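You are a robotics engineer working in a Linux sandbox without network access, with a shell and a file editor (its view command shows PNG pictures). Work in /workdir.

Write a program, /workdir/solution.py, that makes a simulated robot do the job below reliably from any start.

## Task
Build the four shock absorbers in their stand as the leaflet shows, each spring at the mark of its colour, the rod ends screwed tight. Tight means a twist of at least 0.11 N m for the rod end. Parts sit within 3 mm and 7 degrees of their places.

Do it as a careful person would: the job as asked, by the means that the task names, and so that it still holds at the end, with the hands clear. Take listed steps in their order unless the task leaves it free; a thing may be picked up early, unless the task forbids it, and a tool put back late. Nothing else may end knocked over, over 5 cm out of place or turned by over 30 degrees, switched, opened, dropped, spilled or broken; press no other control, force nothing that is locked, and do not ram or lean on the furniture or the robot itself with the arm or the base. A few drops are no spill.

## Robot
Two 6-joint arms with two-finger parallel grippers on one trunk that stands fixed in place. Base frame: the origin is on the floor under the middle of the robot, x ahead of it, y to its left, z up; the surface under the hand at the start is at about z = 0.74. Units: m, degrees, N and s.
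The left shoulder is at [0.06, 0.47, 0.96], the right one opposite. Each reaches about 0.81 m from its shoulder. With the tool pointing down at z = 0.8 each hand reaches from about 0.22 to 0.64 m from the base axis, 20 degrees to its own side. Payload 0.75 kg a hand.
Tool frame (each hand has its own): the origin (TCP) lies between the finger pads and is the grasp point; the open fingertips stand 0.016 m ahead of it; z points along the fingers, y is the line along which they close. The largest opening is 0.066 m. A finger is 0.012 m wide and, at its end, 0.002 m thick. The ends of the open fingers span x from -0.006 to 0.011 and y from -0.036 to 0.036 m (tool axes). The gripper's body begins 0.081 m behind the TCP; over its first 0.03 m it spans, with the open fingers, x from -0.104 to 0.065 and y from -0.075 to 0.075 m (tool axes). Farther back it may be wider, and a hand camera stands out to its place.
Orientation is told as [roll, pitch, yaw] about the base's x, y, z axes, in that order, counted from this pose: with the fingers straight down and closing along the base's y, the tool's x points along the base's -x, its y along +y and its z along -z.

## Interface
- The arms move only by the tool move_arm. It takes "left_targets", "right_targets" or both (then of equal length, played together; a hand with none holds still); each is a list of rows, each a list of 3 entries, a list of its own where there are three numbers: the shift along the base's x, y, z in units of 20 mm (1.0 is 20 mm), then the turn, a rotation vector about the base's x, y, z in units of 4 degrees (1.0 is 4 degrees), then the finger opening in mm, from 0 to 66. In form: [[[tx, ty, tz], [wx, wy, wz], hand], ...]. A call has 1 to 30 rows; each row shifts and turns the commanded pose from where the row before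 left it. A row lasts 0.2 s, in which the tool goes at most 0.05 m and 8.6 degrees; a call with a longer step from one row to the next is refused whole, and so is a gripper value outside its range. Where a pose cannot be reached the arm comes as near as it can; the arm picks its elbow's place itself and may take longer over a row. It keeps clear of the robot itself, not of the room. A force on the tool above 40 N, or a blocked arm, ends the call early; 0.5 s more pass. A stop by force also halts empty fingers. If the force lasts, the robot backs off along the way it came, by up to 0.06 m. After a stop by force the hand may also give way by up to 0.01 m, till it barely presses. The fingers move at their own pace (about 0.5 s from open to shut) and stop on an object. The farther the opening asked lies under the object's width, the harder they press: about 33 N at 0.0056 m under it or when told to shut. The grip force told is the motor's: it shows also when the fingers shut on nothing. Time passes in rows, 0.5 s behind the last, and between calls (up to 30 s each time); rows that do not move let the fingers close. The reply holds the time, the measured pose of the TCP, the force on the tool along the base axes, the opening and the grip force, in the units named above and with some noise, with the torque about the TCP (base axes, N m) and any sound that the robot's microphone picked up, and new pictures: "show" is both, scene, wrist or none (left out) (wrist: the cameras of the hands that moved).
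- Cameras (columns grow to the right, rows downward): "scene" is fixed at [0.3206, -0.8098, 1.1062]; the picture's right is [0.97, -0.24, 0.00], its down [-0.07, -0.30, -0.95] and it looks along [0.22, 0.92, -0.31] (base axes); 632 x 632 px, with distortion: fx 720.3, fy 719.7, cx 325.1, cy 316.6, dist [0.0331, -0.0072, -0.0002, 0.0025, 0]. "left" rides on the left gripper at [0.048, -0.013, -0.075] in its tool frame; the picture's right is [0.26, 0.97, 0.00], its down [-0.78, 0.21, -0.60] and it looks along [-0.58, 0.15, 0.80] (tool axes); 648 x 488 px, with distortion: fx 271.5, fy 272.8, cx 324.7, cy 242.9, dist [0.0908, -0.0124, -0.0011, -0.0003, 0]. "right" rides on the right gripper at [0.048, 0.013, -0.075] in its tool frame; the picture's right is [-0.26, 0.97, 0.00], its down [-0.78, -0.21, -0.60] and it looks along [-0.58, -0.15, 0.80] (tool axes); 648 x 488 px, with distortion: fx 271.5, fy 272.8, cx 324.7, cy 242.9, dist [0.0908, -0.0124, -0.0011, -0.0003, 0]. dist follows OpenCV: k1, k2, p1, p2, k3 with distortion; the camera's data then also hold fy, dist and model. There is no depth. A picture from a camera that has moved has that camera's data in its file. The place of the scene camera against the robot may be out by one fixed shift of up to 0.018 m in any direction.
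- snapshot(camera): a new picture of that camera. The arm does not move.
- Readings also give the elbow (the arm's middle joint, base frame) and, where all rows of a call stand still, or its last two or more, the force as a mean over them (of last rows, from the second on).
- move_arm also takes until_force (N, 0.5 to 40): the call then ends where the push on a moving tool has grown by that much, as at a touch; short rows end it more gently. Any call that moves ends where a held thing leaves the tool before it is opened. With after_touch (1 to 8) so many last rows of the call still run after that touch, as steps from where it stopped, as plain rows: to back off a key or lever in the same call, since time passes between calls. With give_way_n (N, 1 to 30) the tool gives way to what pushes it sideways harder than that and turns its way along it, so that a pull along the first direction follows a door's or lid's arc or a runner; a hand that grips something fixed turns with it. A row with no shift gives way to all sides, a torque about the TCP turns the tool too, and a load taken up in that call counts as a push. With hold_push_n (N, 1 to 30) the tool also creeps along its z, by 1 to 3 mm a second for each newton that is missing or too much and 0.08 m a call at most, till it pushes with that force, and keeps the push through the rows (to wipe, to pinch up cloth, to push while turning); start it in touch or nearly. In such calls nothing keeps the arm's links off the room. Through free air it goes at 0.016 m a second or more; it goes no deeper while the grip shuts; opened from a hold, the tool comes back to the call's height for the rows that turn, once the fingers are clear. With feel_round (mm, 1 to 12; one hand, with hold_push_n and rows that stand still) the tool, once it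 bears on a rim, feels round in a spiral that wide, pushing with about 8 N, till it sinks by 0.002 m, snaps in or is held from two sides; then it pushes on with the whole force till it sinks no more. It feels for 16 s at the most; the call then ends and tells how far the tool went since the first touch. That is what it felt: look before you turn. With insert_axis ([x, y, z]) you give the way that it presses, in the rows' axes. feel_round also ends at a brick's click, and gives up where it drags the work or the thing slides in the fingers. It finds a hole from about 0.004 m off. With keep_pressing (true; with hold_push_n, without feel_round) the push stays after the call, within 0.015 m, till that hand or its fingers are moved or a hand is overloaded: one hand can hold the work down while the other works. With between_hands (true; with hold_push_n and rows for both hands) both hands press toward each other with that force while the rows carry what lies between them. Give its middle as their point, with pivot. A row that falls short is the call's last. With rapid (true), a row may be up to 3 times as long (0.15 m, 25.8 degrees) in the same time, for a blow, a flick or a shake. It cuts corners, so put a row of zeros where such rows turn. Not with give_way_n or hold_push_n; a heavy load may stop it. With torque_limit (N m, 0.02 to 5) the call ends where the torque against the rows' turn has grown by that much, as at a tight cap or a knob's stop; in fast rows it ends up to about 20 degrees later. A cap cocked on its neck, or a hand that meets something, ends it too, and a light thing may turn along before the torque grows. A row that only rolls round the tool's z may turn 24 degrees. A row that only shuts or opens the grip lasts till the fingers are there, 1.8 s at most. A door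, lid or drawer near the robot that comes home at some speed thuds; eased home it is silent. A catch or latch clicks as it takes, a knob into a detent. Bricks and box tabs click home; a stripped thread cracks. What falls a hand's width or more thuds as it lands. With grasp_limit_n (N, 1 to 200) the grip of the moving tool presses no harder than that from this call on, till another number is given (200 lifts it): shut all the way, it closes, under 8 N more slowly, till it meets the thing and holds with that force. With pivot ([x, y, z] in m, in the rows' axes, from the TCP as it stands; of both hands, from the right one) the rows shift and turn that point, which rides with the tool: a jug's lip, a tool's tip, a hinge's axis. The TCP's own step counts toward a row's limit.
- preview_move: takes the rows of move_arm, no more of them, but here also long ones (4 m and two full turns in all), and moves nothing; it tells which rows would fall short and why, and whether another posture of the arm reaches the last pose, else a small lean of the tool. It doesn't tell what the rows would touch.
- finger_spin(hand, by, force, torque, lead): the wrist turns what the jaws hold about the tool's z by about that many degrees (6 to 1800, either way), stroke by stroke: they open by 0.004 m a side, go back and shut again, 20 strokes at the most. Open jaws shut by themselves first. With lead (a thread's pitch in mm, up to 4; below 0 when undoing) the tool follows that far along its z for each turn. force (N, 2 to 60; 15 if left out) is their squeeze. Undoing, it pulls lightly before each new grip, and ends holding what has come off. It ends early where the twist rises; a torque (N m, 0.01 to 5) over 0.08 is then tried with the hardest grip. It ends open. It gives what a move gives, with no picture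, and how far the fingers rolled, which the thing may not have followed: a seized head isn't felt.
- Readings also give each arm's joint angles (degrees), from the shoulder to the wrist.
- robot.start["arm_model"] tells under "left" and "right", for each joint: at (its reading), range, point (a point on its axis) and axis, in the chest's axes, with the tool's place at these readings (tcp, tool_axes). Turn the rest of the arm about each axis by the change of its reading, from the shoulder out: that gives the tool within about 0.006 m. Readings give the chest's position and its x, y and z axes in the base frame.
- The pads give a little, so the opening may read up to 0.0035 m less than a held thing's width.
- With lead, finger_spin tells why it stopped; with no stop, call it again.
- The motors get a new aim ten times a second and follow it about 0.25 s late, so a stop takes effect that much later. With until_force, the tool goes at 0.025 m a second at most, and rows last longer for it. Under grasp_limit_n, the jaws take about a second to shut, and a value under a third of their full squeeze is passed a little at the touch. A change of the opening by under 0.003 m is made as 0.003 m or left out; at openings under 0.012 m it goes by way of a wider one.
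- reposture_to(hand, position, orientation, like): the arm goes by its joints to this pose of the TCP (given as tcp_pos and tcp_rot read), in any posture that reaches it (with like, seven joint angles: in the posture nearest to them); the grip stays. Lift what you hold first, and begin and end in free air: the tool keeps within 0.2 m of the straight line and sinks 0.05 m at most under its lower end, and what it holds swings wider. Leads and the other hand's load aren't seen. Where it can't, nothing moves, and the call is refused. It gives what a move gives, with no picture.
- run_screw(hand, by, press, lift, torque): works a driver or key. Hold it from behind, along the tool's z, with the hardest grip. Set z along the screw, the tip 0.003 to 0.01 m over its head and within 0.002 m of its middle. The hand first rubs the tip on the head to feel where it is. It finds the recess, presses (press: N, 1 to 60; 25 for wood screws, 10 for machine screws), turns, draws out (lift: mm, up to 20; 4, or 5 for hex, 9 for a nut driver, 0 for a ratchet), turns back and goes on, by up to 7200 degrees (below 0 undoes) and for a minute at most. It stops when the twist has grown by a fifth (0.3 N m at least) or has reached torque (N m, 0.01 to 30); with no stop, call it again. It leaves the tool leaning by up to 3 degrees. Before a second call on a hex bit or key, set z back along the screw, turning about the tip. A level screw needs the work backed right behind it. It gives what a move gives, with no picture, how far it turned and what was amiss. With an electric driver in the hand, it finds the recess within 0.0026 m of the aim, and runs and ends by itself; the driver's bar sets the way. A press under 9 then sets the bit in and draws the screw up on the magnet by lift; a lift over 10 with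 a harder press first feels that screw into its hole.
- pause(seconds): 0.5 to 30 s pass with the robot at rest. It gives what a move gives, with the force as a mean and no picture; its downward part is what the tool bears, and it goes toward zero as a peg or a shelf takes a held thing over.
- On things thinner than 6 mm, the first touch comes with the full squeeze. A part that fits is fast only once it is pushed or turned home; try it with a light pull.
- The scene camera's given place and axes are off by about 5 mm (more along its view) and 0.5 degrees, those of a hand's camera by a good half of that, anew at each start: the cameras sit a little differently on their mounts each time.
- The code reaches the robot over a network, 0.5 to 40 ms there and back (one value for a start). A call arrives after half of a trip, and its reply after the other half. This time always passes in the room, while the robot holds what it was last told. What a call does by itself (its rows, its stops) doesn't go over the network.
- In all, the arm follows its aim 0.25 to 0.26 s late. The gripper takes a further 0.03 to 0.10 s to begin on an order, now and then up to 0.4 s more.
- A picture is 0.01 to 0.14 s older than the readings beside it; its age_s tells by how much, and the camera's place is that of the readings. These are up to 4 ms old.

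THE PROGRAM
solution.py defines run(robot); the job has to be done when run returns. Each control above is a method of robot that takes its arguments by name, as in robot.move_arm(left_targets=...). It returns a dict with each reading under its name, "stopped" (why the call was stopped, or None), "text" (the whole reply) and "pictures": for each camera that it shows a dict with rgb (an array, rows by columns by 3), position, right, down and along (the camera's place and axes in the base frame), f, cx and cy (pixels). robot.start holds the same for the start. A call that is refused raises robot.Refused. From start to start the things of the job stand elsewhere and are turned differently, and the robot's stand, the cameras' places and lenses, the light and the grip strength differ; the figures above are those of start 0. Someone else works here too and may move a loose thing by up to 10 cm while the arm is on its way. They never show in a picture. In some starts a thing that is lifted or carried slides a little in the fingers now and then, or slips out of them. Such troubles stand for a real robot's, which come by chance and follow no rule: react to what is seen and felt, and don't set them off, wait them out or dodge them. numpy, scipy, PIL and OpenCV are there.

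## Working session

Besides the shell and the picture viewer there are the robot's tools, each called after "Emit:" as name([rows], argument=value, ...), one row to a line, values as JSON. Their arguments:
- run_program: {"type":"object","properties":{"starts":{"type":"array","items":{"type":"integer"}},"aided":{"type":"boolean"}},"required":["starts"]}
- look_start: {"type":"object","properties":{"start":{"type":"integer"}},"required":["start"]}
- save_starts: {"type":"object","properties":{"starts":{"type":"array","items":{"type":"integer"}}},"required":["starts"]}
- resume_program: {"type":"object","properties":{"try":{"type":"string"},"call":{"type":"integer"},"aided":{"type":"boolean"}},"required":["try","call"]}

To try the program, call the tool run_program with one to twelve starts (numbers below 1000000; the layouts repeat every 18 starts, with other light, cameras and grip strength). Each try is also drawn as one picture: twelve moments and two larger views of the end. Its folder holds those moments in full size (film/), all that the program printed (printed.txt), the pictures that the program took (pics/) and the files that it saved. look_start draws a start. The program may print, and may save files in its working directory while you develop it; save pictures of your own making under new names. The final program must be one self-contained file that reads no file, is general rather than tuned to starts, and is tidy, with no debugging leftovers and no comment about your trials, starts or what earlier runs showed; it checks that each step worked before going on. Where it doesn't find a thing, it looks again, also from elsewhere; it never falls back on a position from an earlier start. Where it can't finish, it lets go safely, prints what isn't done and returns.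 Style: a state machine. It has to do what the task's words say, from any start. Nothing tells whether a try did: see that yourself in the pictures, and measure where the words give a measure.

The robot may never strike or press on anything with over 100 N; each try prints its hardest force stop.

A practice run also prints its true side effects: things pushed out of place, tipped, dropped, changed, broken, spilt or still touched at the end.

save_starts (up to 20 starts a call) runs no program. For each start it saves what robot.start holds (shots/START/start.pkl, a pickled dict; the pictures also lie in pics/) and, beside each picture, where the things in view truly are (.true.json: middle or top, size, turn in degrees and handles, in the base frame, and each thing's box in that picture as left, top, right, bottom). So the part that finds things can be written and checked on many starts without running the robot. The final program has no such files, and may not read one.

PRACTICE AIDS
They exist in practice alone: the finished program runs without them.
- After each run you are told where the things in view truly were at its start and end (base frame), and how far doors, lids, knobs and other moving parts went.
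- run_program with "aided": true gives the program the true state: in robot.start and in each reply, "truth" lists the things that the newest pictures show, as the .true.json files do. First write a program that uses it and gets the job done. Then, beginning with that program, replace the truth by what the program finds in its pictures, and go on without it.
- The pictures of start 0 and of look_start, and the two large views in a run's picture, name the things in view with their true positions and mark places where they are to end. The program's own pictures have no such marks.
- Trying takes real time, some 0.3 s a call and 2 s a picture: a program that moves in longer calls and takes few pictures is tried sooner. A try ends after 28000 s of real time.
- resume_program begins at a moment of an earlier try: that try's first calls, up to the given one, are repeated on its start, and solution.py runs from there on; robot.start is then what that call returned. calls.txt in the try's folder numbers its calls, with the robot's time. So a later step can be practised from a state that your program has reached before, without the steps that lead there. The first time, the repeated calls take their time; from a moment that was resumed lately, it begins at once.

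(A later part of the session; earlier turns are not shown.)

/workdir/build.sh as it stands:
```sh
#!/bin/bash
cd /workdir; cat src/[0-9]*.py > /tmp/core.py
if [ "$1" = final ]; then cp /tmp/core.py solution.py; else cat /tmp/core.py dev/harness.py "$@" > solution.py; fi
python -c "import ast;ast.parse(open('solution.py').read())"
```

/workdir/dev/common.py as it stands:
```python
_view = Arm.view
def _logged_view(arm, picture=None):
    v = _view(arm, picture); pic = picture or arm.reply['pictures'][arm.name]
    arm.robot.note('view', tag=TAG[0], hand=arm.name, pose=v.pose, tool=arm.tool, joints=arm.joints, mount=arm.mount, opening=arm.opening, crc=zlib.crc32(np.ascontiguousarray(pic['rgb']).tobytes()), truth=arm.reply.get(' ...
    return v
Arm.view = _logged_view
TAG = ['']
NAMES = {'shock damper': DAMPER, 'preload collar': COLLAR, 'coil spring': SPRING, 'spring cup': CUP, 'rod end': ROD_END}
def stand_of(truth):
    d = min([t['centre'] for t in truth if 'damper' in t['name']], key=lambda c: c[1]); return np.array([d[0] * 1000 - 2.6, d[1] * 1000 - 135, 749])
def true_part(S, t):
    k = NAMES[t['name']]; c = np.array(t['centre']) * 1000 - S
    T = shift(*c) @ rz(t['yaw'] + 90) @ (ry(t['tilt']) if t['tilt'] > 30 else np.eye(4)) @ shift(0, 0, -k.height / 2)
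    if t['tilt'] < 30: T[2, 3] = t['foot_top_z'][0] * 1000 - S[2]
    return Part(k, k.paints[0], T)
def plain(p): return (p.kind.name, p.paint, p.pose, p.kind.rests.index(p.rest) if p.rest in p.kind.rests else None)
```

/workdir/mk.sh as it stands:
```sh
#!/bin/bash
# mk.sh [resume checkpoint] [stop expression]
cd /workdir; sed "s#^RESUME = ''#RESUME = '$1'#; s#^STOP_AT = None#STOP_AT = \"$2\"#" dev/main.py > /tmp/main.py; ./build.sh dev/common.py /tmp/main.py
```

```bash
cd /workdir && cat src/75_screw.py && cat src/30_arm.py
```

```text
# ---------------------------------------------------------------- screwing

EYE_HEIGHT = 18.0
EYE_IN_TOOL = (0.0, 0.0, 11.4)
THREAD_PITCH, THREAD_ANGLE = 0.75, 2150.0
FREE_ANGLE, MOST_ANGLE = 2000.0, 3300.0
FORK, LIGHT_PINCH, NARROWEST_RIM = 25.0, 9.0, 10.2
SEATING_TORQUE, TIGHT_TORQUE = 0.11, 0.27


def least_tilt(arm, eye):
    """The tool's pose with its axis through a rod end's eye, tilted as far as the elbow needs to stay bent."""
    toward = eye - arm.model.shoulder
    tilts = np.arange(0, 41)
    tools = shift(*eye) @ hanging(np.degrees(np.arctan2(toward[1], toward[0])), tilts) @ shift(*-np.array(EYE_IN_TOOL))
    return tools[np.argmax((arm.model.joints(tools)[:, 2] > 62 - 0.75 * tilts) | (tilts == tilts[-1]))]


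class Screwing:
    """Turns a rod end down in half turns of the last joint.

    The jaws pinch the round rim of its eye, which lets the tool lean without bending the shock absorber over.
    The torques are those at the wrist, whose own friction takes about 0.05 N m.
    """

    def __init__(self, arms, slot, hole):
        self.slot, self.hole = slot, hole
        self.turned = 0.0
        self.torques = collections.deque([0.0], 3)
        self.arm = min(arms, key=lambda arm: least_tilt(arm, self.eye)[2, 2])
        self.first_pose = least_tilt(self.arm, self.eye)

    @property
    def sunk(self):
        return THREAD_PITCH * min(self.turned, THREAD_ANGLE) / 360

    @property
    def eye(self):
        return np.array([0, self.slot, ROD_END.seat + EYE_HEIGHT - self.sunk])

    @property
    def angle(self):
        return self.arm.sign * self.arm.command[5]

    @property
    def posture(self):
        return np.r_[self.arm.model.joints(raised(self.first_pose, -self.sunk))[:5], self.arm.joints[5]]

    def forked(self):
        """The tool's pose in which the jaws close on the rim of the eye."""
        tools = self.arm.model.tool(np.c_[np.tile(self.posture[:5], (180, 1)), np.arange(-90.0, 90)])
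        return tools[np.argmin(abs(unit(tools[:, :2, 1]) @ carry(rz(-self.turned), self.hole)[:2]))]

    def turn(self, degrees):
        self.turned += degrees
        self.arm.roll(degrees, rest=1)
        self.torques.append(self.arm.torque)

    def pinch(self, opening):
        """Centre the fork if need be and shut it; where it meets the eye's flats, try a quarter turn off."""
        arm = self.arm
        for _ in range(3):
            goal = arm.model.tool(self.posture)
            error = carry(arm.tool, EYE_IN_TOOL) - carry(goal, EYE_IN_TOOL)
            if length(error[:2]) > 2.5 or not -4 < error[2] < 2.5:
                arm.descend(goal, 6, EYE_IN_TOOL)
            arm.grip(opening, 200)
            if arm.opening > NARROWEST_RIM:
                return True
            self.go_back(90 if self.angle > -60 else -90)
        return False

    def go_back(self, degrees):
        """Let go, steer against the arm's creep, and roll back."""
        arm, posture = self.arm, self.posture
        angle = arm.command[5]
        arm.grip(FORK)
        command = arm.resting_command(posture) + np.clip(2 * (posture - arm.joints), -0.8 * FRICTION, 0.8 * FRICTION)
        arm.resync(np.r_[command[:5], angle])
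        arm.roll(-degrees)

    def stroke(self):
        """Turn on to the end of the half turn, in small steps near the seat; says whether the rod end is tight."""
        free = self.turned + 90 - self.angle < FREE_ANGLE and self.torques[-1] < SEATING_TORQUE + 0.05
        if not self.pinch(LIGHT_PINCH if free else 0):
            raise Blocked("the rod end's eye could not be gripped")
        if free:
            self.turn(90 - self.angle)
        while not free and self.angle < (145 if self.torques[-1] > SEATING_TORQUE else 80):
            self.turn(8 if self.torques[-1] > SEATING_TORQUE else 22.5)
            if np.mean(self.torques) > TIGHT_TORQUE:
                return True
        self.go_back(180)
        return False
# ---------------------------------------------------------------- arms

SHOULDER = (60.0, 470.0, 960.0)
ELBOW = (59.5, 0.0, 300.0)
FOREARM, HAND = 300.0, 199.7
JOINT_LOW = np.array([-170.0, -95, 30, -168, 10, -170])
JOINT_HIGH = np.array([170.0, 67.5, 170, 168, 120, 170])
COMMAND_LOW = np.array([-174.0, -103, 16, -174, 3, -174])
COMMAND_HIGH = np.array([174.0, 69.5, 177, 174, 125, 174])
SAG = np.array([0, 1.25, 1.1, 6.0, 7.0, 0])
FRICTION = np.array([0.12, 0.8, 0.46, 0.2, 0.26, 0.15])
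RUN_UP = np.array([0.3, 0.9, 0.5, 0.45, 0.45, 0.4])
ROW_SHIFT, ROW_TURN, CALL_ROWS = 45.0, 8.0, 30
WIDEST = 66.0
NOMINAL_MOUNT = np.array([[-0.2560, -0.7756, -0.5770, 48.3], [0.9667, -0.2055, -0.1527, 12.8],
                          [-0.0005, -0.5969, 0.8023, -74.7], [0, 0, 0, 1]])
FINGER_TIP = 15.9
PAD_POINT = (4.0, 0.0, 12.0)
FINGER_BLADE = Solid([(-0.7, 0, FINGER_TIP), (9.5, 0, FINGER_TIP), (-0.7, 2, FINGER_TIP), (9.5, 2, FINGER_TIP),
                      (15.4, 2.5, -15), (15.4, 15.1, -15), (-13, 15, -15), (-28, 6, -58), (-28, 24, -58),
                      (24, 5, -58), (24, 24, -58)])
FINGER_KNUCKLE = drum(10.5, 6.3, 28.5, 12).at(shift(16.2, 0, -48) @ rx(-90))
FINGER_ROOT = box((-20, 20), (12, 45), (-62, -54))
MIRROR = np.diag([1.0, -1, 1, 1])
HAND_BODY = [box((-32, 30), (-75, 75), (-100, -60)), box((28, 66), (-25, 25), (-97, -75)),
             Solid([(x, y, z) for x, z in ((-100, -98), (-110, -120), (-65, -139), (-30, -135), (-30, -115))
                    for y in (-25, 25)]), box((-36, 36), (-38, 38), (-225, -100))]
TRUNK_EDGE = np.array([174.0, 840.0])


def finger_solids(opening):
    return [solid.at(side @ shift(0, opening / 2, 0))
            for side in (np.eye(4), MIRROR) for solid in (FINGER_BLADE, FINGER_KNUCKLE, FINGER_ROOT)]


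HAND_POINTS = np.vstack([(solid.corners[:, None] + solid.corners).reshape(-1, 3) / 2 for solid in HAND_BODY]
                        + [solid.corners for solid in finger_solids(WIDEST)[::3]])
HAND_POINTS = np.unique(HAND_POINTS, axis=0)


def finger_outline(opening):
    half = Outline.join([
        Outline.line((-0.72, 0.08, FINGER_TIP), (-20.8, 5.55, -40), 26, (-1, -1, 0), LIGHTER),
        Outline.line((0.5, 0.08, FINGER_TIP), (8.5, 0.08, FINGER_TIP), 7, (0, -1, 0.5), LIGHTER),
        Outline.line((9.5, 0.58, FINGER_TIP), (15.4, 15.1, -15), 18, (1, 0.5, 1), LIGHTER)]).at(shift(0, opening / 2, 0))
    return Outline.join([half, half.at(MIRROR)])


def links(sign, joints):
    """Frames of the shoulder, the elbow, the wrist and the tool in the base frame."""
    q = np.moveaxis(np.asarray(joints, float), -1, 0)
    shoulder = shift(SHOULDER[0], -sign * SHOULDER[1], SHOULDER[2]) @ rz(sign * q[0]) @ ry(q[1])
    elbow = shoulder @ shift(*ELBOW) @ ry(q[2])
    wrist = elbow @ shift(0, 0, FOREARM) @ rz(sign * q[3]) @ ry(q[4])
    return shoulder, elbow, wrist, wrist @ rz(sign * q[5]) @ shift(0, 0, HAND)


def joints_for(sign, tool):
    """Joint angles, elbow up and wrist bent forward, for tool poses in the base frame; NaN out of reach."""
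    wrist = tool[..., :3, 3] - HAND * tool[..., :3, 2] - [SHOULDER[0], -sign * SHOULDER[1], SHOULDER[2]]
    upper, crank = np.hypot(ELBOW[0], ELBOW[2]), np.arctan2(ELBOW[0], ELBOW[2])
    cosine = (length(wrist) ** 2 - upper ** 2 - FOREARM ** 2) / (2 * upper * FOREARM)
    bend = np.arccos(np.where(abs(cosine) <= 1, cosine, np.nan))
    waist = np.degrees(np.arctan2(wrist[..., 1], wrist[..., 0]))
    lift = np.degrees(np.arctan2(length(wrist[..., :2]), wrist[..., 2]) - crank
                      - np.arctan2(FOREARM * np.sin(bend), upper + FOREARM * cosine))
    elbow = np.degrees(bend + crank)
    rest = ry(-lift - elbow) @ rz(-waist) @ tool
    return np.stack([sign * waist, lift, elbow, sign * np.degrees(np.arctan2(rest[..., 1, 2], rest[..., 0, 2])),
                     np.degrees(np.arccos(np.clip(rest[..., 2, 2], -1, 1))),
                     sign * np.degrees(np.arctan2(rest[..., 2, 1], -rest[..., 2, 0]))], -1)


def weight_levers(sign, joints):
    """Lever of the arm's own weight on each joint, in m of the hand's weight."""
    shoulder, elbow, wrist, tool = links(sign, joints)
    s, e, w = shoulder[..., :3, 3], elbow[..., :3, 3], wrist[..., :3, 3]
    hand, fore, upper = w + 90 * tool[..., :3, 2], (e + w) / 2, (s + e) / 2

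    def lever(point, origin, axis):
        return (np.cross(point - origin, -UP) * axis).sum(-1) / 1000

    pitch = shoulder[..., :3, 1]
    none = np.zeros(s.shape[:-1])
    return np.stack([none, lever(hand, s, pitch) + 0.9 * lever(fore, s, pitch) + 0.8 * lever(upper, s, pitch),
                     lever(hand, e, pitch) + 0.9 * lever(fore, e, pitch), sign * lever(hand, w, elbow[..., :3, 2]),
                     lever(hand, w, wrist[..., :3, 1]), none], -1)


def hanging(heading, tilt, roll=0):
    """Tool orientation with the fingers tilted from straight down toward the heading."""
    return rz(heading) @ ry(180 - np.asarray(tilt)) @ rz(roll)


class Calibration:
    """Where the tool truly is for given joint readings, learnt from the camera's views of the stand.

    The unknowns are the joints' offsets, their give under the arm's weight, the base's place and the tool's.
    """
    DOUBT = np.array([1.5, 1.5, 1.5, 4, 4, 3] + [0.01, 1.5, 1.5, 4, 4, 0.01]
                     + [40, 40, 3, 0.15, 0.15, 1.5] + [1.5, 1.5, 2.5, 0.3, 0.3, 0.3])

    def __init__(self, sign, base):
        self.sign, self.base = sign, base
        self.values = np.zeros(len(self.DOUBT))
        self.sightings = []

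    @property
    def shoulder(self):
        return (twist(self.values[12:18]) @ self.base @ links(self.sign, np.zeros(6))[0])[:3, 3]

    def tool(self, joints, values=None):
        values = self.values if values is None else values
        true = joints + values[:6] + values[6:12] * weight_levers(self.sign, joints)
        return twist(values[12:18]) @ self.base @ links(self.sign, true)[3] @ twist(values[18:])

    def joints(self, tool):
        values = self.values
        true = joints_for(self.sign, inverse(twist(values[12:18]) @ self.base) @ tool @ inverse(twist(values[18:])))
        read = true - values[:6]
        for _ in range(2):
            read = true - values[:6] - values[6:12] * weight_levers(self.sign, read)
        return read

    def learn(self, joints, tool, spread):
        """Add a measured tool pose; sightings from postures like this one count the most."""
        self.sightings = self.sightings[:8] + self.sightings[8:][-30:] + [(joints, tool, spread)]
        postures, tools, spreads = (np.array(column) for column in zip(*self.sightings))
        far = 1 - np.exp(-length((postures - joints) * [1, 1, 1, 0.4, 0.4, 0.4]) / 25)
        slack = (0.15 + 0.55 * far)[:, None] * [1, 1, 1, 0.3, 0.3, 0.3]
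        whiten = np.linalg.inv(np.linalg.cholesky(spreads + slack[:, None] ** 2 * np.eye(6)))

        def misses(values):
            return (whiten @ gap(self.tool(postures, values), tools)[..., None])[..., 0]

        for step in range(3 if len(postures) < 8 else 1):
            miss = misses(self.values)
            trust = np.repeat(1 / (1 + (length(miss) / 6) ** 2), 6) if len(postures) > 3 else np.ones(miss.size)
            slopes = np.stack([(miss - misses(self.values + 0.01 * e)).ravel() / 0.01
                               for e in np.eye(len(self.values))], 1)
            weight = slopes.T @ (slopes * trust[:, None]) + np.diag(self.DOUBT ** -2.0)
            self.values = self.values + np.linalg.solve(
                weight, slopes.T @ (miss.ravel() * trust) - self.values / self.DOUBT ** 2)


class Blocked(Exception):
    """The robot ended a move early."""


class Arm:
    """One arm, moved in the world frame with the lag of its joints made good."""

    def __init__(self, robot, name, base):
        self.robot, self.name = robot, name
        self.sign = 1 if name == "right" else -1
        self.model = Calibration(self.sign, base)
        self.mount = NOMINAL_MOUNT if self.sign > 0 else MIRROR @ NOMINAL_MOUNT @ np.diag([-1.0, 1, 1, 1])
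        self.trim = np.zeros((2, 6))
        self.asked = WIDEST
        self.wood = None
        self.read(robot.start)
        self.command = self.joints.copy()

    def read(self, reply):
        self.reply = reply
        pose = shift(*np.array(reply[self.name + "_tcp_pos"]) * 1000)
        pose[:3, :3] = Rotation.from_euler("xyz", reply[self.name + "_tcp_rot"], degrees=True).as_matrix()
        self.joints = joints_for(self.sign, pose @ ry(180))
        if np.isnan(self.joints).any():
            self.joints = np.delete(reply[self.name + "_joint angles"], 2)
        self.opening = reply[self.name + "_grip_width"] * 1000
        self.torque = -np.dot(reply[self.name + "_moment"], (pose @ ry(180))[:3, 2])

    @property
    def tool(self):
        return self.model.tool(self.joints)

    def can_reach(self, joints):
        return ((joints > JOINT_LOW) & (joints < JOINT_HIGH)).all(-1)

    def trunk_room(self, joints):
        """Room to spare between the hand and the robot's own cross bar."""
        points = carry(links(self.sign, joints)[3], HAND_POINTS)
        return length(np.maximum(points[..., ::2] - TRUNK_EDGE, 0)).min(-1) - 14

    def reposture(self, joints):
        """Go by the robot's own planner, after which the commanded pose is known exactly."""
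        pose = links(self.sign, joints)[3] @ ry(180)
        angles = Rotation.from_matrix(pose[:3, :3]).as_euler("xyz", degrees=True)
        self.read(self.robot.reposture_to(hand=self.name, position=(pose[:3, 3] / 1000).tolist(),
                                          orientation=angles.tolist(), like=np.insert(joints, 2, 0).tolist()))
        self.command = np.array(joints, float)

    def resync(self, command):
        """State the command anew, since the robot's own may have drifted from the sum of the rows."""
        with contextlib.suppress(self.robot.Refused):
            self.reposture(np.clip(command, COMMAND_LOW, COMMAND_HIGH))

    def lag(self, joints, way):
        """How far the command has to lead a joint that is moving the given way."""
        return way * FRICTION - SAG * weight_levers(self.sign, joints) + np.where(way > 0, *self.trim)

    def resting_command(self, joints):
        """The command in the middle of the joints' friction, at which the arm does not creep."""
        return joints + (self.lag(joints, 1) + self.lag(joints, -1)) / 2

    def follow(self, path, rest=0, picture=False, gain=0.4, **options):
        """Lead the joints along a path, one row to each of its points."""
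        commands, reached, lead = [self.command], self.joints.copy(), self.command - self.joints
        way = np.zeros(6)
        for joints in path:
            moving = abs(joints - reached) > 0.02
            way = np.where(moving, np.sign(joints - reached), way)
            reached = np.where(moving, joints, reached)
            commands.append(reached + np.where(way == 0, lead, self.lag(reached, way)))
        commands[1:] = np.clip(commands[1:], COMMAND_LOW, COMMAND_HIGH)
        self.play(np.array(commands), rest, picture, **options)
        surprise = (self.command - self.joints - self.lag(self.joints, way)) * abs(way)
        surprise /= max(1.0, abs(surprise).max() / 0.8)
        self.trim = np.clip(self.trim + gain * surprise * np.where([way > 0, way < 0], 1, 0.6), -0.8, 0.8)

    def play(self, commands, rest, picture=False, **options):
        """Send commanded joint angles as rows, split where a row would be too long."""
        poses = links(self.sign, commands)[3]
        steps = gap(poses[:-1], poses[1:]) if len(poses) > 1 else np.zeros((0, 6))
        rows = []
        for step in steps:
            pieces = int(max(length(step[:3]) / 49.5, length(step[3:]) / 8.5)) + 1
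            rows += [[(step[:3] / pieces / 20).tolist(), (step[3:] / pieces / 4).tolist(), self.asked]] * pieces
        rows += [[[0, 0, 0], [0, 0, 0], self.asked]] * rest
        self.command = commands[-1]
        if len(steps):
            options.setdefault("give_way_n", 30)
        self.send(rows, picture, **options)

    def send(self, rows, picture=False, **options):
        for first in range(0, len(rows), CALL_ROWS):
            if picture and first + CALL_ROWS >= len(rows):
                options["show"] = "wrist"
            self.read(self.robot.move_arm(**{self.name + "_targets": rows[first:first + CALL_ROWS]}, **options))
            if self.reply["stopped"]:
                self.command = self.joints + self.lag(self.joints, np.ones(6)) - FRICTION
                raise Blocked(self.reply["stopped"])
            if self.name + " hand out of reach" in self.reply["text"]:
                self.command = self.joints + self.lag(self.joints, np.ones(6)) - FRICTION
                raise Blocked("out of reach")

    def paced(self, path, fastest=1.0):
        """A finely divided joint path resampled to rows that start and end gently."""
        poses = links(self.sign, path)[3]
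        steps = gap(poses[:-1], poses[1:])
        cost = np.maximum.reduce([length(steps[:, :3]) / ROW_SHIFT, length(steps[:, 3:]) / ROW_TURN,
                                  abs(np.diff(path, axis=0)).max(1) / 12]) / fastest
        clock = np.r_[0, np.cumsum(cost + 1e-9)]
        rows = np.r_[0.45, np.ones(max(int(np.ceil(clock[-1] - 1.2)), 0)), 0.55, 0.2]
        ticks = np.cumsum(rows) / rows.sum() * clock[-1]
        return np.stack([np.interp(ticks, clock, column) for column in path.T], 1)

    def straight(self, goal, start=None):
        """Joint path that takes the tool straight to a pose."""
        start = self.tool if start is None else start
        vector = gap(start, goal)
        count = int(max(length(vector[:3]) / 5, length(vector[3:]) / 2)) + 2
        return self.model.joints(np.array([nudged(start, vector * t) for t in np.linspace(0, 1, count)]))

    def slide(self, goal, speed=15.0, **options):
        """Move the tool straight to a pose, by about so many mm a row."""
        path = self.straight(goal)
        if np.isnan(path).any():
            raise Blocked("out of reach")
        self.follow(self.paced(path, speed / ROW_SHIFT), **options)

    def land(self, goal, point=(0, 0, 0), tolerance=0.4):
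        """Put a point of the tool where it is in the goal pose.

        Every try ends with each joint moving as it will in a descent, so that its friction repeats itself.
        """
        joints = self.model.joints(goal)
        way = np.where(self.model.joints(raised(goal, -5)) > joints, 1.0, -1.0)
        if np.isnan(joints).any():
            raise Blocked("out of reach")
        for attempt in range(6):
            if attempt % 3 == 0:
                self.resync(self.command)
            self.follow([joints - way * RUN_UP * share for share in (1, 1, 0.4, 0.1, 0)], rest=1, gain=0.7 if attempt else 0.9)
            error = carry(self.tool, point) - carry(goal, point)
            if length(error[:2]) < tolerance * (1 + 0.25 * attempt) and abs(error[2]) < 1.2 + 0.4 * attempt:
                return
        if length(error * [1, 1, 0.4]) > 2:
            raise Blocked("the hand does not get to its place")

    def sink(self, depth, speed=2.0, **options):
        """Go straight down with the joints' lag left as it is; gives how far the tool really went."""
        start = self.tool
        rows = int(np.ceil(abs(depth) / speed))
        path = self.model.joints(np.array([raised(start, -step) for step in np.linspace(0, depth, rows + 1)]))
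        if np.isnan(path).any():
            raise Blocked("out of reach")
        self.play(np.clip(self.command + path - path[0], COMMAND_LOW, COMMAND_HIGH), 1, **options)
        return start[2, 3] - self.tool[2, 3]

    def descend(self, goal, rise, point=PAD_POINT):
        """Come straight down on a pose from so far above it, and stay there."""
        self.slide(raised(goal, rise + 2), 12)
        self.land(raised(goal, rise), point, 0.5)
        for _ in range(3):
            left = self.tool[2, 3] - goal[2, 3]
            if left < 0.7 or self.sink(left, 3) < 0.2 * left:
                break
        self.relax()

    def relax(self):
        self.play(np.array([self.command, self.resting_command(self.joints)]), 0)

    def roll(self, degrees, step=23.0, rest=0, **options):
        """Turn the last joint alone, clockwise as the tool looks."""
        count = int(abs(degrees) / step) + 1
        turn = links(self.sign, self.command)[3][:3, 2] * degrees / count / 4
        self.command = self.command + np.r_[np.zeros(5), self.sign * degrees]
        self.send([[[0, 0, 0], turn.tolist(), self.asked]] * count + [[[0, 0, 0], [0, 0, 0], self.asked]] * rest,
                  give_way_n=30, **options)

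    def grip(self, opening, force=None, picture=False):
        self.asked = float(np.clip(opening, 0, WIDEST))
        options = {"grasp_limit_n": force} if force else {}
        self.play(self.command[None], 1, picture, **options)

    def view(self, picture=None):
        """The hand camera's picture that came with the last reply, or a new one."""
        picture = picture or (self.reply.get("pictures") or {}).get(self.name)
        if picture is None:
            self.play(self.command[None], 1, True)
            picture = self.reply["pictures"][self.name]
        tool = self.tool
        return View(picture, tool @ self.mount, [solid.at(tool) for solid in finger_solids(self.opening)])

    def find_mount(self, view):
        """Measure where the camera sits on the hand by the outline of the open fingers."""
        outline = finger_outline(self.opening)
        own = View({"rgb": view.rgb, "f": view.focal[0], "fy": view.focal[1], "cx": view.centre[0],
                    "cy": view.centre[1], "dist": view.lens}, self.mount)
        own.rgb = 60 * np.log(view.rgb + 20)

        def visible(pose):
            placed = outline.at(pose @ shift(*-self.mount[:3, 3]))
            return placed[own.shows(placed.points)]

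        fit = fit_outline(own, visible, Fit(shift(*self.mount[:3, 3]), [4, 4, 4, 0.3, 0.3, 0.3]), (24, 20, 12, 6, 3), 8)
        own.rgb = view.rgb
        fit = fit_outline(own, visible, Fit(fit.pose, [2, 2, 2, 0.3, 0.3, 0.3]), (2, 2))
        if fit.found > 50:
            self.mount = inverse(fit.pose @ shift(*-self.mount[:3, 3])) @ self.mount
        return fit.found > 50
```

```bash
cd /workdir && ./mk.sh && wc solution.py
```

```text
  2293  13654 112913 solution.py
```

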